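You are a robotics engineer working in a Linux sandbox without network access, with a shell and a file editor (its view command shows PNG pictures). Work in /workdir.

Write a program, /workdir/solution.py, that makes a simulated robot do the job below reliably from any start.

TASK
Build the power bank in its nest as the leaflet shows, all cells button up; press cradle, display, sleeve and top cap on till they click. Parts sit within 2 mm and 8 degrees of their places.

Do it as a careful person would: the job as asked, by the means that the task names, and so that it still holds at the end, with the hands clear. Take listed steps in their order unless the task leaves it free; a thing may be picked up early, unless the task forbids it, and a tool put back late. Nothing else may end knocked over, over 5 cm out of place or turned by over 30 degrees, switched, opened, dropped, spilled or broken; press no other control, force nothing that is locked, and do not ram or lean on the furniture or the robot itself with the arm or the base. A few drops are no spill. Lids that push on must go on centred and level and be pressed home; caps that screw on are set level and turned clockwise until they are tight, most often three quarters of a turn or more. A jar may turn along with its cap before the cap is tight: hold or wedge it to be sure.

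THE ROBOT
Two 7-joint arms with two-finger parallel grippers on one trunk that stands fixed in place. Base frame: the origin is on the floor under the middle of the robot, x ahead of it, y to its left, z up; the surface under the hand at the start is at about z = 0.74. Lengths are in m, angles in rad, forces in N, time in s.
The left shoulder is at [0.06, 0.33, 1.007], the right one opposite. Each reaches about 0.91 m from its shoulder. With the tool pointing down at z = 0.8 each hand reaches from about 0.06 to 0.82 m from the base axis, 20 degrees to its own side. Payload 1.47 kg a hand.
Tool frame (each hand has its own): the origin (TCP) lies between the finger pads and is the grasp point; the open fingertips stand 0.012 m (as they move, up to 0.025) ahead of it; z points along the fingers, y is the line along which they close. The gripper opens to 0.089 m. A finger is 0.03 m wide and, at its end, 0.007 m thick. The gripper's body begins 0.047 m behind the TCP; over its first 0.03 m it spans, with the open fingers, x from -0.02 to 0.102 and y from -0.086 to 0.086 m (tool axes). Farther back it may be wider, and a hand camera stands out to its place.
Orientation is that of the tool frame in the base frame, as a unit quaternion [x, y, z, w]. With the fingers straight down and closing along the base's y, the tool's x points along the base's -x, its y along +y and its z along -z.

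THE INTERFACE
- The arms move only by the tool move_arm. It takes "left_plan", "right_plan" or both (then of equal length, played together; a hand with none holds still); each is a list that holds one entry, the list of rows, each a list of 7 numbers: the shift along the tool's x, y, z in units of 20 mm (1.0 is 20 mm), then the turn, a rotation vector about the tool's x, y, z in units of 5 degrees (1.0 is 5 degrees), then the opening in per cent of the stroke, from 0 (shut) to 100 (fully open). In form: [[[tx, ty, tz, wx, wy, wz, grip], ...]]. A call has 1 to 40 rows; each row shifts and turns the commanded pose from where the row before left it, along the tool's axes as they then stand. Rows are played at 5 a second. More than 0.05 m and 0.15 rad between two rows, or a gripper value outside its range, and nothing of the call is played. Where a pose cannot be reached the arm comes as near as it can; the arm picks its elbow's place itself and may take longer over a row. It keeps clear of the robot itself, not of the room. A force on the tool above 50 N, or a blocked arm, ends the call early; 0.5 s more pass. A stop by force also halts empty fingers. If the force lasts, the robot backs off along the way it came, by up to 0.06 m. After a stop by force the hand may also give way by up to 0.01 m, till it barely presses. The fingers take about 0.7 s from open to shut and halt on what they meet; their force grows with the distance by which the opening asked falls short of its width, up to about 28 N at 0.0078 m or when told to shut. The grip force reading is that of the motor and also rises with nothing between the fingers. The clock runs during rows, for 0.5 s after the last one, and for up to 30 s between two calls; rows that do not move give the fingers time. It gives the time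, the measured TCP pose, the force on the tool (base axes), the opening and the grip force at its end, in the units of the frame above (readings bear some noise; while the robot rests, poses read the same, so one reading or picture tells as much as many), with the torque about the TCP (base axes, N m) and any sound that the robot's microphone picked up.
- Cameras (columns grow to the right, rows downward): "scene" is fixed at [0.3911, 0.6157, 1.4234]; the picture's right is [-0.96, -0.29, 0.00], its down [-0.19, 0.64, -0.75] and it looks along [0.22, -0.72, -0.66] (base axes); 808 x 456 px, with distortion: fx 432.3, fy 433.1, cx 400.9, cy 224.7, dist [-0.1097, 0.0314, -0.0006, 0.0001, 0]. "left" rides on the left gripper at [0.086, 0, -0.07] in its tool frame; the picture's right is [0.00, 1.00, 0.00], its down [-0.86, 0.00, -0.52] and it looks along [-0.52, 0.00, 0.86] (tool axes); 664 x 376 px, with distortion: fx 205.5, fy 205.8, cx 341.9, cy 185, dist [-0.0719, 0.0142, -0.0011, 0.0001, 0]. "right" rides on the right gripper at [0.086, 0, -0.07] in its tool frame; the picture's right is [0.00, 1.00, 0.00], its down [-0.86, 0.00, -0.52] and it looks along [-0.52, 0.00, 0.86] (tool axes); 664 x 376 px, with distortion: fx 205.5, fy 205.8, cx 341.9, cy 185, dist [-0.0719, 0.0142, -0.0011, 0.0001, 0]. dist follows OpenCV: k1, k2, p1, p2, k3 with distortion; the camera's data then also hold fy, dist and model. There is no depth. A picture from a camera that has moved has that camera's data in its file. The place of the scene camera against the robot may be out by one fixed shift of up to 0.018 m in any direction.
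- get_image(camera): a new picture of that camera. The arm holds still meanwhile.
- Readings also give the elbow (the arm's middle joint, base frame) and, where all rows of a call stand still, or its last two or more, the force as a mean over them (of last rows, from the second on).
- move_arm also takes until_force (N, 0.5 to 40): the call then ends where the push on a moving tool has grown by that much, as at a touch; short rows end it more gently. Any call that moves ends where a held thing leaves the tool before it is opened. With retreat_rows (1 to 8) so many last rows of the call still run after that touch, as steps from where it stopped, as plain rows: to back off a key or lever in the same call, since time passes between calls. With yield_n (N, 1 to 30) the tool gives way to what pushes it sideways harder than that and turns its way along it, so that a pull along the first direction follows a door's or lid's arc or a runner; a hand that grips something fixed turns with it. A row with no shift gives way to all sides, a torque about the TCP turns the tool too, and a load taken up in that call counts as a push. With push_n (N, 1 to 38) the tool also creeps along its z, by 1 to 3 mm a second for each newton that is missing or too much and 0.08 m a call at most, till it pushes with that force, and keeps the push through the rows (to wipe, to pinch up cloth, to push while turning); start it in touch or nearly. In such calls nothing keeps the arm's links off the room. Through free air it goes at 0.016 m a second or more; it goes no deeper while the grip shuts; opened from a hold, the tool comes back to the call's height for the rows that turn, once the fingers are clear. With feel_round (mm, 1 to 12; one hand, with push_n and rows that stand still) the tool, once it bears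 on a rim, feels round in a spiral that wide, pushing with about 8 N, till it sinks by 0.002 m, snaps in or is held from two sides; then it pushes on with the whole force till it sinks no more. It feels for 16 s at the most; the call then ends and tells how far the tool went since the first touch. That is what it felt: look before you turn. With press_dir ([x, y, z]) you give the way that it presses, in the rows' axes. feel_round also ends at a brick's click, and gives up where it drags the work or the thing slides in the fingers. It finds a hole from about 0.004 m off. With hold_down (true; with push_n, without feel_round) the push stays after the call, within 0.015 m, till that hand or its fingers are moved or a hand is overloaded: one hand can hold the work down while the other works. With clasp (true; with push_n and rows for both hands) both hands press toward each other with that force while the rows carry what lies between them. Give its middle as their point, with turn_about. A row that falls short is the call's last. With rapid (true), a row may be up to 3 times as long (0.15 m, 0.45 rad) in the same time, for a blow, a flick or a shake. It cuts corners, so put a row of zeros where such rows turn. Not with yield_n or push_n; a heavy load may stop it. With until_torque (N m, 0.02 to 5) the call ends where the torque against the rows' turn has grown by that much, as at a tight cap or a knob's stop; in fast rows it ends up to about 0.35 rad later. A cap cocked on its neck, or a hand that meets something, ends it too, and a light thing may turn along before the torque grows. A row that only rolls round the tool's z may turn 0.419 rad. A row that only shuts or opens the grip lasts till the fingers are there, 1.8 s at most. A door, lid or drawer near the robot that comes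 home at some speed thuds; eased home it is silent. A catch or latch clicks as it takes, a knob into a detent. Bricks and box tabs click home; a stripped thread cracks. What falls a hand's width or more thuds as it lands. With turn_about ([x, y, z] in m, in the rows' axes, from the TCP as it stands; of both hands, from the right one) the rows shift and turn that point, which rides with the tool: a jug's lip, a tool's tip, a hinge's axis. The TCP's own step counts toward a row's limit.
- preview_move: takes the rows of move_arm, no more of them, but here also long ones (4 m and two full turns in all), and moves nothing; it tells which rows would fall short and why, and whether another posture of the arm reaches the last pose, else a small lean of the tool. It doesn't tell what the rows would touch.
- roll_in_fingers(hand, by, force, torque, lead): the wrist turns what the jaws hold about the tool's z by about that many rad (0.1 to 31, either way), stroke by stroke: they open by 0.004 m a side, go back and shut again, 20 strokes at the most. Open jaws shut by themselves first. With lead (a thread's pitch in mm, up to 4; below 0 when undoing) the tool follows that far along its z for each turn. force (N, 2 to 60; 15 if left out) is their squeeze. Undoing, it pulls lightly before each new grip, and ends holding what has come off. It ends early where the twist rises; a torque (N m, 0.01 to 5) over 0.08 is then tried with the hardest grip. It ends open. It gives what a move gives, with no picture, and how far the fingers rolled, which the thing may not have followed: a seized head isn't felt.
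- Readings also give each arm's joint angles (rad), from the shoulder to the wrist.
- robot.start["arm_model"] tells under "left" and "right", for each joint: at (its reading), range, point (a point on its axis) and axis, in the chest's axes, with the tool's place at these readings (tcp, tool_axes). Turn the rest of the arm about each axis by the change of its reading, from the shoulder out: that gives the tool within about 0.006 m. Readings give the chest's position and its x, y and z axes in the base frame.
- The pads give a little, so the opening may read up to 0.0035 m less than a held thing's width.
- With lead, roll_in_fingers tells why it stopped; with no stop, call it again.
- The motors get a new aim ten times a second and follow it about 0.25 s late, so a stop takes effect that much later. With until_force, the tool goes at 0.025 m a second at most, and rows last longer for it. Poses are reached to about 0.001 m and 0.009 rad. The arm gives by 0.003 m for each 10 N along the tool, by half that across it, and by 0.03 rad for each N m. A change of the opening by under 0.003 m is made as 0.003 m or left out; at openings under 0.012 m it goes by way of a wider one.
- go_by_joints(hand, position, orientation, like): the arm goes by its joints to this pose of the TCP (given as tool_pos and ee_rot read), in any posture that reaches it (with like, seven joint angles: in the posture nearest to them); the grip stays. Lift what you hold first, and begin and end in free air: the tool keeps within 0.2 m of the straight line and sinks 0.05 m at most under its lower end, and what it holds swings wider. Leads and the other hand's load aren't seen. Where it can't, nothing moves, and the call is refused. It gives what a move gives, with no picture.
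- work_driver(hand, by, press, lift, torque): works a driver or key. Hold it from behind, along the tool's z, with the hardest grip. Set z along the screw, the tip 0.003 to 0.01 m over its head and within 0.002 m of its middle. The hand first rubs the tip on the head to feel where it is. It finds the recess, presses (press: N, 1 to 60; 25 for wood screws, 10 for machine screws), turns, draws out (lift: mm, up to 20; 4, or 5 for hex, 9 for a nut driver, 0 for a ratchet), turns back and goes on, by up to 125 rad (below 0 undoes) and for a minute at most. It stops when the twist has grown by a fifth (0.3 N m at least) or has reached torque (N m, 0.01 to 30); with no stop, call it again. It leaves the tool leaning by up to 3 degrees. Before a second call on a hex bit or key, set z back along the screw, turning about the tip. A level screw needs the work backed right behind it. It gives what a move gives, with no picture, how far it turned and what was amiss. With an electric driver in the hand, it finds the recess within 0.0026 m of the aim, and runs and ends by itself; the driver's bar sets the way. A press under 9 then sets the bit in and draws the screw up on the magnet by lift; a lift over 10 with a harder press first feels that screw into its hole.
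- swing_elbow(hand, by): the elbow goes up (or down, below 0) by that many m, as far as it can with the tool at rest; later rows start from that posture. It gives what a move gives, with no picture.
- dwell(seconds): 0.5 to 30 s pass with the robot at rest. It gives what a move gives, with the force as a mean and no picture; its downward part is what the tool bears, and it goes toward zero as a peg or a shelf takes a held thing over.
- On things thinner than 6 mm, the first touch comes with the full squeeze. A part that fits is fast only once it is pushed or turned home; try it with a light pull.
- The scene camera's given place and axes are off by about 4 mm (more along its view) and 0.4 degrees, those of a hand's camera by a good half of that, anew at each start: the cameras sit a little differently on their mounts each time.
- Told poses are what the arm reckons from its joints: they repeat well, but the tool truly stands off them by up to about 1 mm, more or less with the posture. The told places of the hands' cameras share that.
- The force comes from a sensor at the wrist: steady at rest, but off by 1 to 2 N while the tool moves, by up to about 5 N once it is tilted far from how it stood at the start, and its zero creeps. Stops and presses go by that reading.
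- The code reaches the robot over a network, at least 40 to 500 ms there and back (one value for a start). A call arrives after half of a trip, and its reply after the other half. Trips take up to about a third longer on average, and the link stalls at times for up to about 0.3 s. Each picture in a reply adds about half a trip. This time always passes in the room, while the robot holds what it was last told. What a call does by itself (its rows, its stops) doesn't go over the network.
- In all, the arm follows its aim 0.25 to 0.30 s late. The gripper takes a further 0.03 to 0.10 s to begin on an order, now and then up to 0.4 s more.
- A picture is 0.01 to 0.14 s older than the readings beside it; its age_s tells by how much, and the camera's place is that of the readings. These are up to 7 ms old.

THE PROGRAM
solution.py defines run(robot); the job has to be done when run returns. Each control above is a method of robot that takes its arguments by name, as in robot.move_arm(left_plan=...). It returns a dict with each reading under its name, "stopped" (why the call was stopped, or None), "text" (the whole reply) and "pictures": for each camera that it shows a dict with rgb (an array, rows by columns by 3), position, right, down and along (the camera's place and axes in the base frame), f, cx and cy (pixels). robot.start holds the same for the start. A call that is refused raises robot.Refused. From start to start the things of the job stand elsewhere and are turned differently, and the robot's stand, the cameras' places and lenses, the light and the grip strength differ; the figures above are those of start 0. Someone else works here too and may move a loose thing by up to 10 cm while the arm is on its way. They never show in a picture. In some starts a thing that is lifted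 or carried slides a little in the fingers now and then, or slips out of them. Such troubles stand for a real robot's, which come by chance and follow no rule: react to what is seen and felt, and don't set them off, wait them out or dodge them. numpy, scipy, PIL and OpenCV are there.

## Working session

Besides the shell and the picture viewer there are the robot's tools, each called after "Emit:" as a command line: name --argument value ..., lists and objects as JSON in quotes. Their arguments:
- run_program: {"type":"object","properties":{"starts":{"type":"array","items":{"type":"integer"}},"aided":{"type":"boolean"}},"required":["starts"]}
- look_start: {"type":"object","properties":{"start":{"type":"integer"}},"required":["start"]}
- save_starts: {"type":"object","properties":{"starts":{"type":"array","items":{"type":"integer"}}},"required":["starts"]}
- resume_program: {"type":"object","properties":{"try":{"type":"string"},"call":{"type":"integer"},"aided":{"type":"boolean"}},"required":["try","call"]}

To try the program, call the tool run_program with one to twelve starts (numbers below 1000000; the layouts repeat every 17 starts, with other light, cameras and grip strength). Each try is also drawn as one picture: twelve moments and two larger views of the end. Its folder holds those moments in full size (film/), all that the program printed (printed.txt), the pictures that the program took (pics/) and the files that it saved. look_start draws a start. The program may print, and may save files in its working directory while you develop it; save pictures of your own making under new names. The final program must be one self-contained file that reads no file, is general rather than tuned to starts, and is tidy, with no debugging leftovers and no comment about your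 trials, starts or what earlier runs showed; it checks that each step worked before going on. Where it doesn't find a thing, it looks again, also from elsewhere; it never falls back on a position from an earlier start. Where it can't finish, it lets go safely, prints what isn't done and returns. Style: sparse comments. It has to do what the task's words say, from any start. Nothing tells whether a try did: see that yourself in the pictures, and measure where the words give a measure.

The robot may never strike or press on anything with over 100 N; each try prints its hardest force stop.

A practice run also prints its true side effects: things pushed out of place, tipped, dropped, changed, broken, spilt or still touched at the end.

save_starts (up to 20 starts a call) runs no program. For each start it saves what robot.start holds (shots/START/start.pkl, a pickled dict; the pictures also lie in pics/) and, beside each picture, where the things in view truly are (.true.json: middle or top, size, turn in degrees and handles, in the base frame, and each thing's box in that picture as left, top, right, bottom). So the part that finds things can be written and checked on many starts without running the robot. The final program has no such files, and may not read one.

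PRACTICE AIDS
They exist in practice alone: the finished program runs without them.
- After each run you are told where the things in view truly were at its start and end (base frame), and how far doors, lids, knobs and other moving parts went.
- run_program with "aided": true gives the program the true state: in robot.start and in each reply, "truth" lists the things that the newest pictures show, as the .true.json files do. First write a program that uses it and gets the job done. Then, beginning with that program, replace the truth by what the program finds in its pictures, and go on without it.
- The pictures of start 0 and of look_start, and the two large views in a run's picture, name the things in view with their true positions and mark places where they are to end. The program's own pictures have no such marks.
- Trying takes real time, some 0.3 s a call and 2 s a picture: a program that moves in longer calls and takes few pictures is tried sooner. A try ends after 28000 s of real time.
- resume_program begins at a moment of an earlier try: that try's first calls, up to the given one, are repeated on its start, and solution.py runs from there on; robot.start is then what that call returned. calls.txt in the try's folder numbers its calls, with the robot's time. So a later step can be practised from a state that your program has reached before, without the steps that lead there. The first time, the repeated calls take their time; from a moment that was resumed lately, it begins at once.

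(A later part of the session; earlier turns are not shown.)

```bash
cd /workdir && cat src/a_core.py src/b_mesh.py src/c_parts.py src/d_vision.py
```

```text
"""Builds the power bank in its nest: plate, cradle, cells, spacer, bars, board, display, button, sleeve, cap."""
import collections
import functools
import itertools
import re

import cv2
import numpy as np
from numpy.linalg import inv
from scipy import fft
from scipy.optimize import least_squares
from scipy.spatial import cKDTree
from scipy.spatial.transform import Rotation

MM = 1e-3
UP = np.array([0.0, 0.0, 1.0])
UNITS = np.repeat([MM, np.pi / 180], 3)
STROKE = 0.0888
MAT, STAND = 0.006, 0.008


class Trouble(Exception):
    """A step did not work out."""


# ---------------------------------------------------------------- geometry

def unit(v):
    return np.asarray(v, float) / np.linalg.norm(v)


def norm(v):
    return float(np.linalg.norm(v))


def pose(p=(0, 0, 0), R=None):
    T = np.eye(4)
    T[:3, 3] = p
    if R is not None:
        T[:3, :3] = R
    return T


def shift(x=0.0, y=0.0, z=0.0):
    return pose((x, y, z))


def raised(T, height):
    return shift(z=height) @ T


def spin(axis, degrees):
    return pose(R=Rotation.from_euler(axis, degrees, degrees=True).as_matrix())


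def twist(v):
    return pose(v[:3], Rotation.from_rotvec(v[3:]).as_matrix())


def apply(T, points):
    return np.asarray(points, float) @ T[:3, :3].T + T[:3, 3]


def rotvec(T):
    return Rotation.from_matrix(T[:3, :3]).as_rotvec()


def offsets(T):
    """A small displacement in mm and degrees."""
    return np.r_[T[:3, 3], rotvec(T)] / UNITS


def yaw_of(T):
    return np.degrees(np.arctan2(T[1, 0], T[0, 0]))


def tilt_of(T):
    return np.degrees(np.arccos(np.clip(T[2, 2], -1, 1)))


def wrap(degrees, period=360.0):
    return (degrees + period / 2) % period - period / 2


def levelled(T, limit=2.5):
    """T with the axis that is within `limit` degrees of the vertical made vertical."""
    axis = T[:3, np.abs(T[2, :3]).argmax()]
    turn = np.cross(axis * np.sign(axis[2]), UP)
    turn = turn * np.arcsin(norm(turn)) / (norm(turn) + 1e-12)
    return pose(T[:3, 3], Rotation.from_rotvec(turn).as_matrix() @ T[:3, :3]) if norm(turn) < np.radians(limit) else T


def downward(p, yaw=0.0, pitch=0.0):
    """Tool pose with the fingers down; pitch swings them away from the camera's side."""
    return pose(p) @ spin('z', yaw) @ spin('y', 180 - pitch)


def tip_ahead(opening):
    """How far the fingertips stand ahead of the TCP."""
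    return np.sqrt(0.055 ** 2 - (0.0355 - (STROKE - opening) / 2) ** 2) - 0.030


# ---------------------------------------------------------------- shapes
# A face is (four corners in mm, anticlockwise from outside, name of its shade).

def flat(x0, x1, y0, y1, z, shade):
    (x0, x1), (y0, y1) = sorted((x0, x1)), sorted((y0, y1))
    return [([(x0, y0, z), (x1, y0, z), (x1, y1, z), (x0, y1, z)], shade)]


def walls(outline, z0, z1, shade, facets=4):
    faces = []
    for a, b in zip(outline, outline[1:] + outline[:1]):
        facing = int(np.round(np.arctan2(b[1] - a[1], b[0] - a[0]) / (2 * np.pi) * facets + 1e-3)) % facets
        faces.append(([(*a, z0), (*b, z0), (*b, z1), (*a, z1)], f'{shade}:{facing}'))
    return faces


def lid(outline, z, shade):
    n = len(outline)
    return [([(*outline[k], z) for k in (i, i + 1, n - 2 - i, n - 1 - i)], shade) for i in range(n // 2 - 1)]


def band(outer, z0, inner, z1, shade):
    return [([(*outer[i - 1], z0), (*outer[i], z0), (*inner[i], z1), (*inner[i - 1], z1)], shade)
            for i in range(len(outer))]


def oblong(x, y, half_x, half_y):
    return [(x - half_x, y - half_y), (x + half_x, y - half_y), (x + half_x, y + half_y), (x - half_x, y + half_y)]


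def bevelled(x0, x1, half, cut):
    near = [(x0, cut - half), (x0 + cut, -half), (x1 - cut, -half), (x1, cut - half)]
    return near + [(x, -y) for x, y in near[::-1]]


def circle(x, y, radius, n=16):
    radius = radius * (1 + (np.pi / n) ** 2 / 3)
    return [(x + radius * np.cos(a), y + radius * np.sin(a)) for a in np.arange(n) * 2 * np.pi / n]


def prism(outline, z0, z1, shade, side=None, facets=4):
    return (lid(outline, z1, shade) + walls(outline, z0, z1, side or shade, facets)
            + lid(outline[::-1], z0, (side or shade) + ':under'))


def block(x0, x1, y0, y1, z0, z1, shade, side=None):
    return prism(oblong((x0 + x1) / 2, (y0 + y1) / 2, abs(x1 - x0) / 2, abs(y1 - y0) / 2), z0, z1, shade, side)


def pierced(half_x, half_y, holes, z, shade):
    """A level face with oblong holes (x, y, half_x, half_y)."""
    cuts = sorted({-half_x, half_x, *(round(h[0] + s * h[2], 3) for h in holes for s in (-1, 1))})
    faces = []
    for x0, x1 in zip(cuts, cuts[1:]):
        ends = sorted([-half_y, half_y] + [h[1] + s * h[3] for h in holes for s in (-1, 1)
                                           if abs((x0 + x1) / 2 - h[0]) < h[2]])
        for y0, y1 in zip(ends[::2], ends[1::2]):
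            faces += flat(x0, x1, y0, y1, z, shade)
    return faces


def grille(half_x, half_y, holes, z0, z1, shade, inner, side=None, x=0.0):
    faces = pierced(half_x, half_y, holes, z1, shade)
    faces += [(corners[::-1], name) for corners, name in pierced(half_x, half_y, holes, z0, shade + ':under')]
    faces += walls(oblong(0, 0, half_x, half_y), z0, z1, side or shade)
    for hole in holes:
        faces += walls(oblong(*hole)[::-1], z0, z1, inner)
    return moved(faces, x=x)


def moved(faces, x=0.0, y=0.0, z=0.0):
    return [(np.add(corners, (x, y, z)), shade) for corners, shade in faces]


class Shape:
    def __init__(self, faces):
        self.faces = faces
        self.shades = sorted({shade for _, shade in faces})
        self.quads = np.array([corners for corners, _ in faces], float) * MM
        self.group = np.array([self.shades.index(shade) for _, shade in faces])
        self.low, self.high = self.quads.min((0, 1)), self.quads.max((0, 1))
        self.middle = (self.low + self.high) / 2
        self.corners = np.array(list(itertools.product(*zip(self.low, self.high))))


# ---------------------------------------------------------------- the parts, in mm

PITCH = 20.4
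SITES = [((i - 1.5) * PITCH, (j - 0.5) * PITCH) for i in range(4) for j in range(2)]
CORNERS = list(itertools.product((-1, 1), repeat=2))


def base_faces():
    faces = prism(oblong(0, 0, 43.8, 23.5), 3.5, 9.8, 'base')
    for x in (-PITCH, PITCH):
        faces += prism(circle(x, 0, 1.5, 8), 9.8, 12.5, 'pin', facets=1)
    return faces


def nest_faces():
    faces = prism(oblong(0, 0, 61.6, 41.7), 0, 3.5, 'nest') + base_faces()
    for i, j in CORNERS:
        faces += block(i * 44.2, i * 49.9, j * 9.8, j * 29.6, 3.5, 8.3, 'stop')
        faces += block(i * 30.3, i * 44.2, j * 23.9, j * 29.6, 3.5, 8.3, 'stop')
    return faces


def rack_faces():
    tube = grille(14.8, 14.8, [(0, 0, 10, 10)], 0, 20.1, 'rack', 'well')
    return [face for i in range(4) for j in range(2) for face in moved(tube, (i - 1.5) * 41.5, (j - 0.5) * 45.5)]


def plate_faces():
    faces = prism(oblong(0, 0, 39.5, 19.2), 0, 1.55, 'plate')
    for x, y in SITES:
        faces += prism(circle(x, y, 4.37), 1.55, 3.5, 'pad', facets=1)
    for x in (-PITCH, PITCH):
        faces += lid(circle(x, 0, 1.7, 10), 1.57, 'eye')
    return faces


def cradle_faces():
    return grille(41.45, 21.1, [(x, y, 9.56, 9.56) for x, y in SITES], 0, 28, 'cradle', 'pocket')


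def cell_faces():
    side, end = circle(0, 0, 9, 20), circle(0, 0, 8.4, 20)
    return (lid(end[::-1], 0, 'foot') + band(end, 0, side, 0.5, 'wrap') + band(side, 0.5, side, 63.7, 'wrap')
            + band(side, 63.7, end, 64.2, 'shoulder') + lid(end, 64.2, 'shoulder')
            + lid(circle(0, 0, 7.1, 20), 64.22, 'ring') + prism(circle(0, 0, 3.6, 12), 64.2, 65.3, 'pole', facets=1))


def spacer_faces():
    faces = grille(41.3, 20.9, [(x, y, 9.7, 9.7) for x, y in SITES], 0, 8, 'rib', 'bay', 'spacer')
    faces += grille(41.3, 20.9, [(0, y, 39.8, 5.7) for y in (-PITCH / 2, PITCH / 2)], 8, 10.4, 'spacer', 'spacer')
    for i, j in CORNERS:
        faces += block(i * 39.3, i * 41.3, j * 12, j * 20.9, 10.4, 19.7, 'spacer')
        faces += block(i * 32.5, i * 39.3, j * 18.75, j * 20.9, 10.4, 19.7, 'spacer')
        faces += block(i * 33.5, i * 39.3, j * 16.1, j * 18.75, 10.4, 16.7, 'ledge')
    return faces


def bar_faces():
    return prism(oblong(0, 0, 39, 4.95), 0, 1.15, 'bar') + prism(oblong(0, 0, 6.9, 1.1), 1.15, 7.6, 'bar')


def board_faces():
    faces = prism(oblong(0, 0, 38.7, 18.35), 0, 1.6, 'border') + lid(oblong(0, 0, 38.2, 17.85), 1.62, 'board')
    for y in (-8, 8):
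        faces += prism(oblong(-26, y, 7.05, 3.35), 1.6, 11.8, 'port') + lid(oblong(-26, y, 6.55, 2.85), 11.82, 'mouth')
    for x, half_x, half_y in ((6, 12.35, 7.3), (28.9, 4.87, 4.87)):
        faces += grille(half_x + 1.15, half_y + 1.15, [(0, 0, half_x, half_y)], 1.6, 4.1, 'socket', 'socket', x=x)
    return faces


def display_faces():
    faces = prism(oblong(0, 0, 12, 6.9), 0, 9.5, 'screen', 'case')
    for i, j in CORNERS:
        faces += band(circle(i * 3.5, j * 2, 2.75, 10), 9.52, circle(i * 3.5, j * 2, 1.4, 10), 9.52, 'digit')
    return faces


def button_faces():
    return prism(circle(0, 0, 4.25), 0, 10.1, 'button', facets=1)


def sleeve_faces():
    return grille(43.65, 23.2, [(0, 0, 42.15, 21.7)], 0, 82, 'rim', 'lining', 'sleeve')


def cap_faces():
    holes = [(-26.2, -7.85, 6.5, 2.8), (-26.2, 7.85, 6.5, 2.8), (6.2, 0, 9.9, 4.75), (29.2, 0, 3.6, 3.6)]
    outline, hole = oblong(0, 0, 43.55, 23.3), circle(29.2, 0, 3.6)
    faces = grille(43.55, 23.3, holes, 11.3, 12.95, 'cap', 'window') + walls(outline, 4, 11.3, 'cap')
    faces += band(circle(29.2, 0, 5.4), 12.95, hole, 12.95, 'cap') + walls(hole[::-1], 11.3, 12.95, 'window')
    faces += grille(41.95, 21.7, [(0, 0, 40.75, 20.5)], 0, 11.3, 'lip', 'lip')
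    faces += band(oblong(0, 0, 41.95, 21.7), 4, outline, 4, 'lip') + lid(oblong(-26.2, 0, 6.5, 2.2), 12.97, 'print')
    for i, hole in enumerate(holes):
        faces += lid(oblong(*hole), 11.3, f'view{i}')
    return faces


def finger_faces(opening):
    tip, y = tip_ahead(opening) / MM - 0.9, opening / 2 / MM
    layers = ((bevelled(tip - 37.7, tip - 0.3, 14.7, 1.7), 0, 1.5), (bevelled(tip - 38, tip, 16.1, 1.7), 1.5, 6.9),
              (bevelled(tip - 48, tip - 7.8, 7.8, 3), 6.9, 14))
    return [(np.roll(corners, -1, 1), shade) for side in (-1, 1) for outline, y0, y1 in layers
            for corners, shade in prism(outline, *sorted((side * (y + y0), side * (y + y1))), 'finger')]


def linkage_faces(opening):
    tip, y = tip_ahead(opening) / MM, opening / 2 / MM
    link = [(y + 4, tip - 38), (y + 1, tip - 46), (13, -76), (50, -76), (y + 42, tip - 64), (y + 17, tip - 38)]
    return block(-22, 22, -48, 48, -90, -47, 'body') + [
        (np.roll(corners, 1, 1), shade) for side in (-1, 1)
        for corners, shade in prism([(side * a, b) for a, b in link[::side]], -15, 15.5, 'link')]


def leaflet_faces():
    return [(apply(spin('y', 28), corners), shade) for corners, shade in block(0, 2, -225, 225, 0, 300, 'page')]


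UPRIGHT, FLIPPED = [np.eye(4)], [spin('x', 180)]
ON_SIDE, ON_END = [spin('x', 90), spin('x', -90)], [spin('y', 90), spin('y', -90)]
TUMBLES = (UPRIGHT, ON_SIDE, FLIPPED, ON_END)


class Kind:
    """A sort of thing. `tone` covers `share` of it from above, its outline is sharpest `level` mm up, `period` is
    the turn that leaves it looking the same and `good` the score that tells it from others."""

    def __init__(self, name, faces, tone='', share=1, level=0, period=180, good=1, rests=(UPRIGHT,), count=1):
        self.name, self.shape, self.tone, self.share = name, Shape(faces), tone, share
        self.level, self.period, self.good, self.rests, self.count = level * MM, period, good, rests, count
        self.size = self.shape.high - self.shape.low

    def turned(self, T, turn):
        return T @ pose(self.shape.middle) @ turn @ pose(-self.shape.middle)


BASE, LEAFLET = Kind('base', base_faces()), Kind('leaflet', leaflet_faces())
NEST = Kind('nest', nest_faces(), 'grey', 0.9, 3.5, 180, 0.6)
RACK = Kind('rack', rack_faces(), 'pink', 0.4, 20, 180, 0.6)
PLATE = Kind('contact plate', plate_faces(), 'pale', 0.7, 7, 180, 0.55)
CRADLE = Kind('cradle', cradle_faces(), 'black', 0.75, 28, 180, 0.5, (UPRIGHT, ON_SIDE[:1], ON_END[:1]))
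CELL = Kind('cell', cell_faces(), 'teal', 0.9, 9, 0, 0.36, count=8)
SPACER = Kind('spacer', spacer_faces(), 'pale', 0.5, 10, 180, 0.6, TUMBLES)
BAR = Kind('contact bar', bar_faces(), 'warm', 0.8, 7, 180, 0.55, count=2)
BOARD = Kind('charging board', board_faces(), 'blue', 0.7, 7, 360, 0.4)
DISPLAY = Kind('display', display_faces(), 'dim', 0.8, 10, 180, 0.35, TUMBLES)
BUTTON = Kind('button', button_faces(), 'red', 0.6, 8, 0, 0.5, (UPRIGHT, ON_SIDE[:1]))
SLEEVE = Kind('sleeve', sleeve_faces(), 'grey', 0.9, 82, 180, 0.5, (ON_SIDE[:1], UPRIGHT, ON_END[:1]))
CAP = Kind('top cap', cap_faces(), 'dark', 0.8, 13, 360, 0.45, TUMBLES[:3])
ON_STANDS = (PLATE, BAR, BOARD)
LOOK_ALIKES = {CELL: FLIPPED, SPACER: FLIPPED, BOARD: [spin('z', 180)], SLEEVE: [spin('y', 90)],
               CAP: [spin(axis, 180) for axis in 'xyz']}
KINDS = (NEST, RACK, CELL, BOARD, BAR, BUTTON, SPACER, PLATE, CRADLE, SLEEVE, CAP, DISPLAY)


# ---------------------------------------------------------------- matching shapes to pictures

GAMMA = 2.2
FINE = 3  # rendered samples along a pixel's side
VIVID = (2 * np.eye(3) - 1 / 3).astype(np.float32)  # hue counts twice as much as brightness


def blur(image, sigma):
    return cv2.GaussianBlur(image, (0, 0), sigma).reshape(image.shape)


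def grow(mask, pixels):
    return cv2.dilate(mask.astype(np.uint8), cv2.getStructuringElement(cv2.MORPH_ELLIPSE, (2 * pixels + 1,) * 2)) > 0


def rasterize(quads, focal, cx, cy, width, height):
    """Index of the nearest quad (or -1) and its inverse depth per pixel; quads are in the camera's frame."""
    normal = np.cross(quads[:, 2] - quads[:, 0], quads[:, 3] - quads[:, 1])
    offset = (normal * quads[:, 0]).sum(1)
    shown = np.flatnonzero((offset < -1e-13) & (quads[:, :, 2].min(1) > 0.01))
    quads, plane = quads[shown], normal[shown] / offset[shown, None]
    u = quads[..., 0] / quads[..., 2] * focal + cx
    v = quads[..., 1] / quads[..., 2] * focal + cy
    top = np.ceil(v.min(1)).clip(0, height).astype(int)
    count = np.ceil(v.max(1)).clip(0, height).astype(int) - top
    face = np.repeat(np.arange(len(shown)), count)
    row = np.arange(count.sum()) + np.repeat(top - np.cumsum(count) + count, count)
    u0, v0, u1, v1 = u[face], v[face], np.roll(u, 1, 1)[face], np.roll(v, 1, 1)[face]
    cut = (v0 <= row[:, None]) != (v1 <= row[:, None])
    x = u0 + (row[:, None] - v0) * (u1 - u0) / np.where(cut, v1 - v0, 1)
    left = np.ceil(np.where(cut, x, np.inf).min(1).clip(0, width)).astype(int)
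    length = (np.ceil(np.where(cut, x, -np.inf).max(1).clip(0, width)).astype(int) - left).clip(0)
    plane = plane[face] * 2.0 ** 30
    slope = (plane[:, 0] / focal).astype(np.int64) << 16
    first = (plane[:, 0] * (left - cx) / focal + plane[:, 1] * (row - cy) / focal + plane[:, 2]).astype(np.int64)
    start = np.cumsum(length) - length
    run = np.arange(length.sum())
    keys = np.repeat((first << 16) + shown[face] + 1 - slope * start, length) + np.repeat(slope, length) * run
    nearest = np.zeros(width * height, np.int64)
    np.maximum.at(nearest, run + np.repeat(row * width + left - start, length), keys)
    nearest = nearest.reshape(height, width)
    return (nearest & 0xFFFF).astype(np.int32) - 1, nearest.astype(np.float32) * 2.0 ** -46


class Picture:
    """A hand camera's picture; `frame` is the camera's pose and `hand` the gripper's faces in the room."""

    def __init__(self, data, tool, mount, opening):
        self.light = 255 * (np.asarray(data['rgb'], np.float32) / 255) ** GAMMA
        self.focal = np.array([data['f'], data.get('fy', data['f'])])
        self.centre = np.array([data['cx'], data['cy']]) - 0.5
        self.dist = data.get('dist', np.zeros(5))
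        self.tool, self.frame, self.opening = tool, tool @ mount, opening
        self.hand = apply(tool, Shape(finger_faces(opening) + linkage_faces(opening)).quads)

    def pixels(self, rays):
        depth = np.maximum(rays[..., 2], 1e-6)
        x, y = rays[..., 0] / depth, rays[..., 1] / depth
        k1, k2, p1, p2, k3 = self.dist
        r2 = np.minimum(x * x + y * y, 20)
        gain = 1 + r2 * (k1 + r2 * (k2 + r2 * k3))
        bent = np.stack([x * gain + 2 * p1 * x * y + p2 * (r2 + 2 * x * x),
                         y * gain + 2 * p2 * x * y + p1 * (r2 + 2 * y * y)], -1)
        return np.where(r2[..., None] < 20, bent * self.focal + self.centre, -9).astype(np.float32)

    def sample(self, rays, image):
        """Colours along these rays of the camera's frame, and which of them lie in the picture."""
        pixels = self.pixels(rays)
        inside = cv2.remap(np.ones(image.shape[:2], np.uint8), pixels, None, cv2.INTER_NEAREST) > 0
        return cv2.remap(image, pixels, None, cv2.INTER_CUBIC, borderMode=cv2.BORDER_REPLICATE), inside


class Window:
    """An undistorted cut-out of a picture around a shape."""

    def __init__(self, picture, shape, T, zoom=1.0, margin=10, cover=None):
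        corners = apply(inv(picture.frame) @ T, shape.corners)
        ahead = unit(corners.mean(0))
        across = unit(np.cross([0.12, 1, 0], ahead))
        self.turn = pose(R=np.array([across, np.cross(ahead, across), ahead]).T)
        self.picture = picture
        self.focal = picture.focal[0] * zoom / max(ahead[2], 0.6)
        corners = corners @ self.turn[:3, :3]
        spots = (corners[:, :2] / np.maximum(corners[:, 2:], 0.01)).clip(-1.2, 1.2) * self.focal
        self.cx, self.cy = margin - spots.min(0)
        self.width, self.height = (np.ptp(spots, axis=0) + 2 * margin + 1).astype(int)
        x, y = np.meshgrid(np.arange(self.width) - self.cx, np.arange(self.height) - self.cy)
        rays = np.dstack([x, y, np.full(x.shape, self.focal)]) @ self.turn[:3, :3].T
        source = picture.light if zoom >= 1 else blur(picture.light, 0.55 * np.sqrt(zoom ** -2 - 1))
        self.image, self.valid = picture.sample(rays, source)
        self.view = inv(picture.frame @ self.turn)
        self.cover = self.draw(picture.hand if cover is None else np.concatenate([picture.hand, cover]), 1)[1]

    def draw(self, quads, fine):
        return rasterize(apply(self.view, quads), self.focal * fine, (self.cx + 0.5) * fine - 0.5,
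                         (self.cy + 0.5) * fine - 0.5, self.width * fine, self.height * fine)

    def render(self, shape, T):
        """Shade of each fine sample (the last is the background), its inverse depth, and the pixels in plain view."""
        index, near = self.draw(apply(T, shape.quads), FINE)
        body = near[FINE // 2::FINE, FINE // 2::FINE]
        body = np.where(body > 0, body, cv2.dilate(np.ascontiguousarray(body), np.ones((13, 13))))
        hidden = self.cover > body * (1 + 1.5 * MM * body)
        return np.r_[shape.group, len(shape.shades)].astype(np.int32)[index], near, self.valid & ~grow(hidden, 2)

    def coverage(self, shade, n):
        cell = (np.arange(self.height * FINE) // FINE)[:, None] * self.width + np.arange(self.width * FINE) // FINE
        share = np.bincount((cell * n + shade).ravel(), minlength=self.width * self.height * n)
        return share.reshape(self.height, self.width, n).astype(np.float32) / FINE ** 2

    def sensitivity(self, shade, near, paint, M):
        """Change of the rendered colours with each of the six motions of the shape at M."""
        size = self.width * self.height
        change = np.zeros((6, 3, size), np.float32)
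        for axis, (dy, dx) in enumerate(((0, 1), (1, 0))):
            y, x = np.nonzero(shade[:shade.shape[0] - dy, :shade.shape[1] - dx] != shade[dy:, dx:])
            keep = np.maximum(shade[y, x], shade[y + dy, x + dx]) < len(paint)
            y, x = y[keep], x[keep]
            row, column = y // FINE, x // FINE
            jump = (paint[shade[y, x], row, column] - paint[shade[y + dy, x + dx], row, column]) / FINE
            close = np.maximum(near[y, x], near[y + dy, x + dx])
            ray = np.c_[(x / FINE - self.cx) / self.focal, (y / FINE - self.cy) / self.focal, np.ones(len(x))]
            pull = (np.eye(3)[axis] - np.outer(ray[:, axis], UP)) * (self.focal * close)[:, None] @ M[:3, :3]
            flow = np.c_[pull, np.cross(apply(inv(M), ray / close[:, None]), pull)]
            for i, c in itertools.product(range(6), range(3)):
                change[i, c] += np.bincount(row * self.width + column, flow[:, i] * jump[:, c], size)
        return np.ascontiguousarray(change.reshape(18, self.height, self.width).transpose(1, 2, 0))

    def compare(self, shape, T, sheen=True):
        """Paints the shape at T in the colours that suit best; tells how well that fits and how to move it."""
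        n = len(shape.shades)
        shade, near, clear = self.render(shape, T)
        share = self.coverage(shade, n + 1)
        body = share[..., n] < 0.5
        used = clear & grow(body, 5)
        area = share[clear][:, :n].sum(0)
        if (body & clear).sum() < 10:
            return None
        image = self.image @ VIVID
        present = np.flatnonzero(share[..., :n].any((0, 1)))
        soft = blur(np.ascontiguousarray(share[..., np.r_[present, n]]), 0.6)
        paint = np.zeros((n + 1, self.height, self.width, 3), np.float32)
        around = (clear & ~grow(body, 2)).astype(np.float32)[..., None] + 1e-4
        paint[n] = blur(image * around, 2.0) / blur(around, 2.0)
        goal = image - soft[..., -1:] * paint[n]
        for k in np.flatnonzero(area[present] > 150) if sheen else ():
            inside = clear & ~grow(share[..., present[k]] < 0.99, 1)
            if inside.sum() > 60:
                gate = inside.astype(np.float32)[..., None]
                paint[present[k]] = blur((image - image[inside].mean(0)) * gate, 4.0) / (blur(gate, 4.0) + 0.02)
                goal -= soft[..., k:k + 1] * paint[present[k]]
        gate = used.astype(np.float32)[..., None]
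        balance = 0.85 * blur(gate, 0.6) / (blur(gate, 2.5) + 1e-4)
        gain = ((blur(self.image.mean(2), 1.5)[used, None].clip(0) + 1.5) / 255) ** (1 / GAMMA - 1) / GAMMA

        def edges(layers):
            layers = layers * gate
            return (blur(layers, 0.6) - balance * blur(layers, 2.5))[used] * gain

        basis, goal = edges(soft[..., :-1]), edges(goal)
        weight, misfit = np.ones((len(goal), 1), np.float32), np.zeros(used.shape, np.float32)
        for _ in range(2):
            gram = basis.T @ (basis * weight) + 0.002 * np.eye(len(present))
            tints = np.linalg.solve(gram, basis.T @ (goal * weight) + 0.002 * image[body & clear].mean(0))
            residual = goal - basis @ tints.astype(np.float32)
            misfit[used] = (residual ** 2).sum(1)
            local = blur(misfit, 2.0)[used]
            weight = (1 / (1 + local / (6 * np.median(local) + 18)))[:, None].astype(np.float32)
        paint[present] += tints[:, None, None].astype(np.float32)
        change = edges(blur(self.sensitivity(shade, near, paint, self.view @ T), 0.6)).reshape(-1, 6, 3)
        gram = basis.T @ (basis * weight) + 0.002 * np.eye(len(present))
        hessian, gradient = np.zeros((6, 6)), np.zeros(6)
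        for c in range(3):
            part = change[..., c] - basis @ np.linalg.solve(gram, basis.T @ (change[..., c] * weight))
            hessian += part.T @ (part * weight)
            gradient += (part * weight).T @ residual[:, c]
        variance = 100 * ((weight * residual ** 2).sum() / weight.sum() + 1)
        colours = np.zeros((n, 3))
        colours[present] = 255 * ((tints @ inv(VIVID)).clip(0) / 255) ** (1 / GAMMA)
        plain = (edges(image - image[used].mean(0)) ** 2).sum(1)
        return dict(colours=colours, area=area, hessian=hessian / variance, gradient=gradient / variance,
                    left=np.sqrt(misfit[used] + 4).sum(), whole=np.sqrt(plain + 4).sum())


class Match:
    """A shape's pose in some pictures, with the share of their edges that it explains."""

    def __init__(self, shape, T, results):
        self.shape, self.T, self.results = shape, T, results
        self.score = 1 - sum(r['left'] for r in results) / sum(r['whole'] for r in results) if results else 0.0
        self.area = sum(r['area'].sum() for r in results)
        # Only a cell's button end is grey.
        self.score -= 0.08 * (self.greyness('ring', 1) < 0.7 or self.greyness('foot', 0) > 0.7)

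    def colour(self, shade):
        picked = np.array([name == shade for name in self.shape.shades])
        area = sum(r['area'][picked].sum() for r in self.results)
        return sum(r['area'][picked] @ r['colours'][picked] for r in self.results) / area if area > 60 else None

    def greyness(self, shade, unseen):
        colour = self.colour(shade)
        return unseen if colour is None else colour.min() / (colour.max() + 1)


def best_of(matches):
    return max(matches, key=lambda match: match.score)


def fit(shape, T, pictures, leeway, zooms=(0.5, 1.0), cover=None, rounds=8, pivot=None):
    """Moves the shape from T until it matches the pictures. The leeway is in mm and degrees along the pivot's axes,
    or else along the room's axes at the shape's middle."""
    M = inv(pose(apply(T, shape.middle)) if pivot is None else pivot) @ T
    lever = np.block([[M[:3, :3], np.cross(M[:3, 3], M[:3, :3].T).T], [np.zeros((3, 3)), M[:3, :3]]])
    lever /= (np.maximum(leeway, 1e-3) * UNITS)[:, None]
    stiffness, start, results = lever.T @ lever, T, []
    reach = norm(shape.high - shape.low) / 2
    for zoom in zooms:
        windows = [Window(picture, shape, T, zoom, cover=cover) for picture in pictures]
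        before = np.zeros(6)
        for _ in range(rounds):
            results = [r for r in (window.compare(shape, T, zoom >= 1) for window in windows) if r]
            if not results:
                break
            away = inv(start) @ T
            hessian = sum(r['hessian'] for r in results) + stiffness
            step = np.linalg.solve(hessian, sum(r['gradient'] for r in results)
                                   - stiffness @ np.r_[away[:3, 3], rotvec(away)])
            same_way = step @ hessian @ before > 0.5 * np.sqrt((step @ hessian @ step) * (before @ hessian @ before))
            T, before = T @ twist(step * (1.8 if same_way else 1.0)), step
            if norm(step[:3]) + reach * norm(step[3:]) < 0.04 * MM / zoom ** 3:
                break
    return Match(shape, T, results)
```

```bash
cd /workdir && cat src/e_arm.py src/f_find.py
```

```text
# ---------------------------------------------------------------- one arm

CAMERA = shift(0.086, 0, -0.07) @ spin('y', -31.13) @ spin('z', 90)


class Chain:
    """An arm's kinematics, solved with the elbow straight above the line from shoulder to wrist."""

    def __init__(self, start, hand):
        model = start['arm_model'][hand]
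        chest = pose(start['chest position'], np.array(start['chest axes']).T)
        self.zero, self.limits = np.array(model['at']), np.array(model['range'])
        self.points = apply(chest, model['point'])
        self.axes = np.array([unit(chest[:3, :3] @ axis) for axis in model['axis']])
        self.tool = chest @ pose(model['tcp'], np.array(model['tool_axes']).T)
        self.shoulder = self.points[0]

    def forward(self, joints):
        turns = Rotation.from_rotvec(self.axes * (joints - self.zero)[:, None]).as_matrix()
        T, points, axes = np.eye(4), [], []
        for turn, point, axis in zip(turns, self.points, self.axes):
            points.append(T[:3, :3] @ point + T[:3, 3])
            axes.append(T[:3, :3] @ axis)
            T = T @ pose(point - turn @ point, turn)
        return T @ self.tool, np.array(points), np.array(axes)

    def solve(self, T, stretch=0.0):
        """Joint angles for this tool pose, or None if it is not comfortably in reach."""
        wrist = T[:3, 3] - 0.247 * T[:3, 2] - self.shoulder
        if not 0.2 < norm(wrist) < 0.725 + stretch:
            return None
        joints = np.array([np.arctan2(wrist[1], wrist[0]) * np.sign(self.axes[0, 2]), 0.2, 0, 1.9, 0, 1.1, 0])
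        now, _, axes = self.forward(joints)
        joints[6] = np.radians(yaw_of(inv(now) @ T)) * np.sign(axes[6] @ now[:3, 2])
        free = [0, 1, 3, 4, 5, 6]
        for _ in range(30):
            now, points, axes = self.forward(joints)
            error = np.r_[T[:3, 3] - now[:3, 3], 0.3 * rotvec(T @ inv(now))]
            if norm(error) < 2e-4:
                joints[6] = wrap(joints[6], 2 * np.pi)
                room = min(*(joints - self.limits[:, 0]), *(self.limits[:, 1] - joints), 2.4 - abs(joints[4]),
                           joints[5] + 0.05, 10 * (0.66 - norm(points[5] - self.shoulder)))
                return joints if room > 0.2 - 10 * stretch else None
            jacobian = np.vstack([np.cross(axes, now[:3, 3] - points).T, 0.3 * axes.T])[:, free]
            step = jacobian.T @ np.linalg.solve(jacobian @ jacobian.T + 5e-5 * np.eye(6), error)
            joints[free] += step * min(1, 0.5 / np.abs(step).max())
        return None


class Arm:
    """`aim` is the pose that the robot was last told, `load` the thing in the hand and `held` its pose there."""

    def __init__(self, robot, hand):
        self.robot, self.hand = robot, hand
        self.side = 1 if hand == 'left' else -1
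        self.chain = Chain(robot.start, hand)
        self.mount = CAMERA.copy()
        self.clicks, self.load, self.held, self.width = 0, None, None, 0.0
        self.read(robot.start)
        self.aim, self.jaws = self.T.copy(), self.opening

    def read(self, reply):
        hand = self.hand
        self.T = pose(reply[hand + '_tool_pos'], Rotation.from_quat(reply[hand + '_ee_rot']).as_matrix())
        self.joints = np.array(reply[hand + '_joint angles'])
        self.force = np.array(reply[hand + '_contact_force'])
        self.opening = reply[hand + '_opening']
        self.stopped = reply['stopped'] or ''
        self.clicks += len(re.findall('click|snap', reply['text']))

    def check_hold(self):
        if self.load and ('left the tool' in self.stopped or self.opening < 0.4 * self.width):
            thing, self.load = self.load, None
            thing.T, thing.lost = self.T @ self.held, True
            raise Trouble(f'the {thing.kind.name} slipped out of the fingers')

    def play(self, poses, **options):
        """One call of move_arm through these poses."""
        poses = [self.aim] + poses
        steps = [inv(a) @ b for a, b in zip(poses, poses[1:])]
        rows = [[*(s[:3, 3] / 0.02).tolist(), *(rotvec(s) / np.radians(5)).tolist(), 100 * self.jaws / STROKE]
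                for s in steps]
        self.read(self.robot.move_arm(**{self.hand + '_plan': [np.round(rows, 6).tolist()]}, **options))
        self.aim = poses[-1].copy()
        if "row's line" in self.stopped:
            row = int(re.search(r'row (\d+)', self.stopped)[1])
            self.aim, way = poses[row].copy(), poses[row][:3, 3] - poses[row - 1][:3, 3]
            self.aim[:3, 3] += way * (way @ (self.T[:3, 3] - self.aim[:3, 3])) / (way @ way + 1e-14)
        lag = offsets(inv(self.aim) @ self.T)
        adrift = norm(self.force) < 2 and (norm(lag[:3]) > 5 or norm(lag[3:]) > 1.7)
        if adrift or 'push_n' in options or self.stopped and "row's line" not in self.stopped:
            self.aim = self.T.copy()
        self.check_hold()

    def move(self, *stations, jaws=None, stride=0.03, **options):
        """Sets the jaws, then goes straight from station to station; tells whether it got there."""
        poses = []
        if jaws is not None:
            self.jaws, poses = float(np.clip(jaws, 0, STROKE)), [self.aim] * 2
        for start, end in zip((self.aim, *stations), stations):
            way, turn = end[:3, 3] - start[:3, 3], rotvec(inv(start) @ end)
            n = max(1, int(np.ceil(max(norm(way) / stride, norm(turn) / 0.12))))
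            poses += [pose(way * i / n) @ start @ twist(np.r_[0, 0, 0, turn * i / n]) for i in range(1, n + 1)]
        for i in range(0, len(poses), 40):
            self.play(poses[i:i + 40], **options)
            if self.stopped:
                break
        return not self.stopped

    def go(self, *stations, **options):
        if not self.move(*stations, **options):
            raise Trouble(f'the {self.hand} arm was stopped: {self.stopped}')

    def by_joints(self, T, joints):
        try:
            self.read(self.robot.go_by_joints(hand=self.hand, position=T[:3, 3].tolist(), like=joints.tolist(),
                                              orientation=Rotation.from_matrix(T[:3, :3]).as_quat().tolist()))
        except self.robot.Refused:
            return self.go(T)
        self.aim = T.copy() if norm(T[:3, 3] - self.T[:3, 3]) < 3 * MM and not self.stopped else self.T.copy()
        self.check_hold()
        if self.stopped:
            raise Trouble(f'the {self.hand} arm was stopped: {self.stopped}')

    def feel(self):
        self.play([self.aim] * 2, push_n=4, feel_round=2.5, press_dir=(-self.aim[2, :3]).tolist())

    def push(self, force, floor):
        """Presses down till a click, this force or this height, leaning against the way in which the arm gives."""
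        clicks, idle = self.clicks, self.force.clip(-0.5, 0.5)
        out = unit((self.T[:3, 3] - self.chain.shoulder) * (1, 1, 0))
        lean = Rotation.from_rotvec(-0.004 * np.cross(out, UP)).as_matrix()
        for _ in range(12):
            way = -4 * (UP + 0.3 * out) + 0.25 * (self.force - idle) * (1, 1, 0)
            self.move(pose(self.aim[:3, 3] + way * MM, lean @ self.aim[:3, :3]))
            log('  push', (self.T[:3, 3] - (0, 0, floor)) / MM, round(180 - tilt_of(self.T), 1), self.force, self.clicks - clicks, self.stopped)
            if self.stopped or self.clicks > clicks or self.force[2] > force or self.T[2, 3] < floor:
                break
        self.move(self.T, stride=0.012)

    def look(self):
        data = self.robot.get_image(camera=self.hand)['pictures'][self.hand]
        axes = Rotation.from_matrix(np.array([data['right'], data['down'], data['along']]).T).as_matrix()
        return Picture(data, pose(self.T[:3, 3], axes @ CAMERA[:3, :3].T), self.mount, self.opening)


# ---------------------------------------------------------------- finding things

GRID = 2 * MM
AREA = np.dstack(np.meshgrid(np.arange(0.26, 0.88, GRID), np.arange(-0.54, 0.54, GRID)))


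def ramp(value, zero, one):
    return np.clip((value - zero) / (one - zero), 0, 1)


def tones(colours):
    """How much each pixel looks like the named materials; the colours are balanced on the green mat."""
    total = colours.clip(0).sum(-1) + 0.03
    r, g, b = np.moveaxis((colours.clip(0) + 0.01) / total[..., None], -1, 0)
    glow, grey = np.log(total), ramp(np.maximum(np.maximum(r, g), b), 0.48, 0.41)
    return dict(mat=ramp(g, 0.45, 0.5), teal=ramp((b - r) / g, 0.34, 0.42) * ramp(g - b, 0.05, 0.12),
                red=ramp(r - g, 0.2, 0.4) * ramp(b, 0.27, 0.22), warm=ramp(r - b, 0.08, 0.2) * ramp(g - b, 0.02, 0.07),
                pink=ramp(r - g, 0.08, 0.16) * ramp(b - g, -0.02, 0.02), blue=ramp(b, 0.42, 0.5), grey=grey,
                pale=grey * ramp(glow, 0.6, 1.2), dark=grey * ramp(glow, 0.6, 0.1), dim=grey * ramp(glow, 2.2, 0.6),
                black=ramp(g, 0.5, 0.44) * ramp(glow, -0.8, -1.4), glow=glow, green=4 * g)


class Thing:
    def __init__(self, kind, T):
        self.kind, self.T, self.lost = kind, T, False

    @property
    def middle(self):
        return apply(self.T, self.kind.shape.middle)

    @property
    def top(self):
        return np.r_[self.middle[:2], apply(self.T, self.kind.shape.corners)[:, 2].max()]


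@functools.cache
def dots(kind):
    """Points spread over a kind's faces."""
    points = []
    for a, b, c, d in kind.shape.quads:
        u, v = (np.linspace(0, 1, min(int(norm(side) / (1.5 * MM)) + 2, 90)) for side in (b - a, d - a))
        u, v = u[:, None, None], v[:, None]
        points.append(((1 - v) * (a + u * (b - a)) + v * (d + u * (c - d))).reshape(-1, 3))
    points = np.concatenate(points)
    points = points[np.argsort(-np.abs(points - kind.shape.middle).sum(1))]
    return points[np.unique(np.round(points / (3.5 * MM)), axis=0, return_index=True)[1]]


def quads_of(things):
    return np.concatenate([np.zeros((0, 4, 3))] + [apply(thing.T, thing.kind.shape.quads) for thing in things])


class View:
    """What a picture shows apart from the hand and the things that are known already."""

    def __init__(self, picture, known):
        light = blur(picture.light, 0.7)
        green = (light[..., 1] > 2 * light[..., 0]) & (light[..., 1] > 1.3 * light[..., 2])
        if green.mean() > 0.04:
            self.colours = light * np.float32([0.137, 0.55, 0.31]) / np.median(light[green], 0)
        else:
            self.colours = light * 0.8 / np.median(light[:len(light) // 2], (0, 1))
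        self.picture = picture
        quads = apply(inv(picture.frame), np.concatenate([picture.hand, quads_of(known)]))
        self.near = cv2.dilate(rasterize(quads, 200, 450, 250, 900, 500)[1].astype(np.float32), np.ones((5, 5)))

    def at(self, points):
        """Tones at these points, and how well they are seen."""
        rays = apply(inv(self.picture.frame), points)
        colours, inside = self.picture.sample(rays, self.colours)
        depth = np.maximum(rays[..., 2], 1e-3)
        spots = (rays[..., :2] / depth[..., None] * 200 + (450, 250)).astype(np.float32)
        inside &= cv2.remap(self.near, spots, None, cv2.INTER_NEAREST) * (depth + 3 * MM) < 1
        return tones(colours), (inside * (0.25 / np.linalg.norm(rays, axis=-1)) ** 6).astype(np.float32)


def slice_through(views, z):
    """Tones and edge directions on a surface of height z, averaged over the views."""
    sums, total = {}, 0.003
    for view in views:
        seen, weight = view.at(np.dstack([AREA, np.broadcast_to(z, AREA.shape[:2])]))
        weight = cv2.erode(weight, np.ones((3, 3)))
        slopes = [cv2.Sobel(seen[name], -1, 1, 0) + 1j * cv2.Sobel(seen[name], -1, 0, 1) for name in ('glow', 'green')]
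        edge = sum(s * s for s in slopes) / (sum(np.abs(s) ** 2 for s in slopes) + 0.1)
        for name, value in dict(seen, cos=edge.real, sin=edge.imag).items():
            sums[name] = sums.get(name, 0) + value * weight
        total = total + weight
    return {name: (value / total).astype(np.float32) for name, value in sums.items()}


def peaks(score, count, spacing):
    score = score.copy()
    for _ in range(count):
        row, column = np.unravel_index(score.argmax(), score.shape)
        if score[row, column] < 0.15:
            return
        yield row, column
        cv2.circle(score, (int(column), int(row)), int(spacing / GRID), 0, -1)


def outline_scores(layers, kind, size):
    """For each spot, how well an oblong of that size and the kind's tone suits, and at which turn."""
    n = int(norm(size[:2]) / 2 / GRID) + 5
    spots = (np.arange(-n, n + 1) + 1j * np.arange(-n, n + 1)[:, None]) * GRID
    best, turn = np.zeros(layers['glow'].shape, np.float32), np.zeros(layers['glow'].shape)
    padded = [fft.next_fast_len(side + 2 * n, True) for side in best.shape]
    spectra = {name: fft.rfft2(layers[name], padded) for name in (kind.tone, 'cos', 'sin')}

    def mean(name, kernel, weights):
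        product = spectra[name] * fft.rfft2((kernel / weights.sum()).astype(np.float32), padded)
        return fft.irfft2(product, padded)[n:n + best.shape[0], n:n + best.shape[1]]

    for yaw in np.arange(0, 180, 5 if n > 15 else 15):
        local = spots * np.exp(-1j * np.radians(yaw))
        x, y = np.abs(local.real) - size[0] / 2, np.abs(local.imag) - size[1] / 2
        out = np.maximum(x, y)
        rim, inner, outer = np.exp(-(out / GRID) ** 2), out < -GRID / 2, (out > GRID) & (out < 4 * GRID)
        facing = rim * np.where(x > y, 1, -1) * np.exp(2j * np.radians(yaw))
        inside = mean(kind.tone, inner, inner)
        edges = mean('cos', facing.real, rim) + mean('sin', facing.imag, rim)
        score = np.minimum(inside / kind.share, 1) ** 2 * (edges + 0.5 * (inside - mean(kind.tone, outer, outer)))
        turn[score > best] = yaw
        best = np.maximum(best, score)
    return best, turn


class Bench:
    """The table with its mat, the leaflet and everything that has been found on it."""

    def __init__(self, pictures):
        self.table, self.things, self.stands, self.decoys = 0.74, [], [], []
        views = [View(picture, []) for picture in pictures]
        green = slice_through(views, self.table + MAT)['mat'] > 0.5
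        outlines, _ = cv2.findContours(cv2.morphologyEx(green.astype(np.uint8), cv2.MORPH_CLOSE, np.ones((5, 5))),
                                       cv2.RETR_EXTERNAL, cv2.CHAIN_APPROX_NONE)
        rim = AREA[0, 0] + max(outlines, key=cv2.contourArea)[:, 0] * GRID
        middle = (rim.min(0) + rim.max(0)) / 2
        self.mat = np.array([[self.commonest(rim[side * (rim[:, i] - middle[i]) > 0, i]) for i in (0, 1)] for side in (-1, 1)])
        self.leaflet = self.find_leaflet(slice_through(views, self.table))

    @staticmethod
    def commonest(values):
        return values[np.argmax((np.abs(values - values[:, None]) < GRID / 2).sum(1))]

    def find_leaflet(self, layers):
        """The leaflet's foot is the long step from dull to bright behind the mat."""
        glow, green = layers['glow'], layers['mat']
        step = (np.roll(glow, -1, 1) - np.roll(glow, 1, 1)).clip(-0.4, 0.4) * (1 - np.roll(green, 2, 1))
        step[np.abs(AREA[..., 0] - self.mat[1, 0] - 0.03) > 0.05] = 0
        best = (-1, None)
        for yaw in np.arange(-10, 10.1, 0.5):
            line = np.zeros((211, 41), np.float32)
            line[np.arange(211), np.round(20 - (np.arange(211) - 105) * np.tan(np.radians(yaw))).astype(int)] = 1
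            score = cv2.filter2D(step, -1, line, borderType=cv2.BORDER_CONSTANT)
            if score.max() > best[0]:
                best = score.max(), shift(*AREA.reshape(-1, 2)[score.argmax()], self.table) @ spin('z', yaw)
        return Thing(LEAFLET, best[1])

    def ground(self, xy, soft=1e-6, margin=0.0):
        inside = np.minimum(xy - self.mat[0], self.mat[1] - xy).min(-1) + margin
        return self.table + MAT * ramp(inside, -soft, soft)

    def settled(self, kind, T):
        """T made level and put on the ground, if it nearly is."""
        level = levelled(T)
        corners = apply(level, kind.shape.corners)
        gap = corners[:, 2].min() - self.ground(apply(level, kind.shape.middle)[:2])
        gap -= STAND * (kind in ON_STANDS and gap > STAND / 2)
        return raised(level, -gap) if np.abs(level[2, :3]).max() > 0.999999 and abs(gap) < 3.5 * MM else T

    def ceiling(self, carried):
        """The height above which the way is free."""
        tops = [thing.top[2] for thing in self.things if thing is not carried and not thing.lost]
        return max(tops + [self.table + MAT + CELL.size[2]]) + 0.02

    def has_room_for(self, tool):
        """Whether the hand keeps to the table's width."""
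        return np.abs(gripper_corners(tool, STROKE / 2)[:, 1] - self.mat[:, 1].mean()).max() < 0.52

    def all(self, kind):
        return [thing for thing in self.things if thing.kind is kind]

    def missing(self):
        return [kind for kind in KINDS if len(self.all(kind)) < kind.count]

    def outline_guesses(self, kind, rests, views):
        size = np.abs(rests[0][:3, :3]) @ kind.size
        ground = self.ground(AREA, max(size[:2]) / 2)
        layers = slice_through(views, ground + (kind.level if rests is UPRIGHT else size[2]))
        score, turn = outline_scores(layers, kind, size)
        turns = (0, 90) if kind is SLEEVE and rests is not UPRIGHT else (0, 180) if kind.period == 360 else (0,)
        for spot in peaks(score, 5, min(size[:2]) / 2 + 0.008):
            middle = shift(*AREA[spot], ground[spot] + size[2] / 2)
            yield (score[spot] * (1 if rests is kind.rests[0] else 0.85),
                   [middle @ spin('z', turn[spot] + yaw) @ rest @ pose(-kind.shape.middle)
                    for yaw in turns for rest in rests])

    def cell_guesses(self, views):
        """Teal spots near the ground, each with the rod through it that is teal in all views."""
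        ground = self.ground(AREA, 0.005)
        score = blur(slice_through(views, ground + 0.012)['teal'] ** 2
                     + 0.5 * slice_through(views, ground + 0.04)['teal'] ** 2, 2.5)
        turns = np.array([spin('z', yaw) @ spin('y', tilt) for tilt in range(0, 91, 15)
                          for yaw in (range(0, 360, 15) if tilt else [0])])
        probes = [(x, y, z) for z in (-26, -13, 0, 13, 26) for x, y in circle(0, 0, 4.5, 4)]
        probes = np.array(probes + [(x, y, 32) for x, y in circle(0, 0, 4.5, 4)]) * MM
        shifts = np.array(list(itertools.product(range(-30, 31, 3), range(-30, 31, 3), [0]))) * MM
        axes = turns[:, :3, 2]
        for spot in peaks(score, 4, 0.014):
            foot = np.r_[AREA[spot], ground[spot]]
            middles = foot + shifts[:, None] + np.outer(0.0325 * axes[:, 2] + 0.009 * np.hypot(*axes[:, :2].T), UP)
            near = np.linalg.norm(np.cross(middles - foot - 0.012 * UP, axes), axis=2) < 0.007 + 0.007 * axes[:, 2] ** 50
            middles, chosen = middles[near], turns[np.nonzero(near)[1]]
            seen = [view.at(middles[:, None] + probes @ chosen[:, :3, :3].transpose(0, 2, 1)) for view in views]
            teal, pale = (sum(tone[name] * w ** 0.3 for tone, w in seen) / (sum(w ** 0.3 for _, w in seen) + 0.1)
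                          for name in ('teal', 'pale'))
            stance, teal = np.digitize(chosen[:, 2, 2], (0.01, 0.99)), teal[:, :-4].mean(1)
            worth = teal * (1 + 0.7 * pale[:, -4:].mean(1) * (stance == 2))
            best = [i for i in (np.argmax(worth * (stance == k)) for k in range(3)) if worth[i] > worth.max() - 0.2]
            yield teal.max(), [pose(middles[i]) @ chosen[i] @ flip @ pose(-CELL.shape.middle)
                               for i in best for flip in UPRIGHT + FLIPPED]

    def guesses(self, kind, views, hard, hunches):
        """Likely places, each as a measure of its promise and some poses."""
        for thing in hunches:
            seen = [view.at(thing.middle + 0.6 * (apply(thing.T, dots(kind))[None] - thing.middle)) for view in views]
            share = sum((tone[kind.tone] * w).sum() for tone, w in seen) / (sum(w.sum() for _, w in seen) + 1e-3)
            if share > 0.4 * kind.share:
                yield 0.9, [thing.T]
        around = circle(0, 0, min(0.011, kind.size.max() / 6), 6) if hard else []
        for rests in kind.rests[:None if hard else 1]:
            for hint, poses in self.cell_guesses(views) if kind is CELL else self.outline_guesses(kind, rests, views):
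                yield hint, [shift(x, y) @ T for x, y in [(0, 0)] + around for T in poses]

    def lies_flat(self, kind, T):
        corners = apply(T, kind.shape.corners)
        return np.ptp(self.ground(corners[:, :2], 2 * MM)) == 0 and np.abs(T[2, :3]).max() > 0.9999

    def examine(self, kind, poses, views):
        """The best fit from these poses in the nearest views, kept level where the ground is."""
        corners = apply(poses[0], kind.shape.middle + 0.7 * (kind.shape.corners - kind.shape.middle))
        worth = [view.at(corners[None])[1].mean() for view in views]
        pictures = [views[i].picture for i in np.argsort(worth)[::-1][:3] if worth[i] > 0.05 * max(worth)]
        zooms, cover = (0.5, 1.0) if kind.size.max() > 0.05 else (1.0,), quads_of(self.things)

        def attempt(T, pictures, zooms, rounds):
            rise, lean = (5 if kind in ON_STANDS else 1, 0.5) if self.lies_flat(kind, T) else (4, 8)
            return fit(kind.shape, T, pictures, (5, 5, rise, lean, lean, 8), zooms, cover, rounds)

        if len(poses) > 4:
            rough = sorted((attempt(T, pictures[:2], zooms[:1], 4) for T in poses), key=lambda match: -match.score)
            poses = [match.T for match in rough[:3]]
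        return best_of(attempt(T, pictures, zooms, 8) for T in poses)

    def search(self, kind, pictures, hard, hunches=()):
        """Adds the things of this kind that are missing and show in the pictures."""
        hunches = iter([thing for thing in hunches if thing.kind is kind])
        while kind in self.missing():
            views, best = [View(picture, self.things + [self.leaflet]) for picture in pictures], (0, None)
            for hint, poses in self.guesses(kind, views, hard, hunches):
                if 0.9 * hint < best[0]:
                    continue
                match = self.examine(kind, poses, views)
                thing = Thing(kind, self.settled(kind, match.T))
                doubt = 0.15 * sum(d.kind is kind and norm(d.middle - thing.middle) < 0.008 for d in self.decoys)
                taken = any(norm(other.middle - thing.middle) < 0.008 for other in self.all(kind))
                log('  found', kind.name, 'hard' * hard, round(float(hint), 2), round(float(match.score), 2), thing.middle / MM, round(tilt_of(thing.T)), quiet=not hard)
                if match.score > kind.good - 0.08 * hard and hint * (match.score - doubt) > best[0] and not taken:
                    best = hint * (match.score - doubt), thing
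                    if kind.count > 1 and match.score > 0.55:
                        break
            if not best[1]:
                return
            self.things.append(best[1])

    def search_all(self, pictures, hunches=()):
        """First looks for everything as it usually lies, then harder for what is left, and for what fell."""
        fallen = [thing.kind for thing in hunches if thing.lost and len(thing.kind.rests) > 1]
        for hard, kind in itertools.product((False, True), KINDS):
            if hard or kind not in fallen:
                self.search(kind, pictures, hard, hunches)
```

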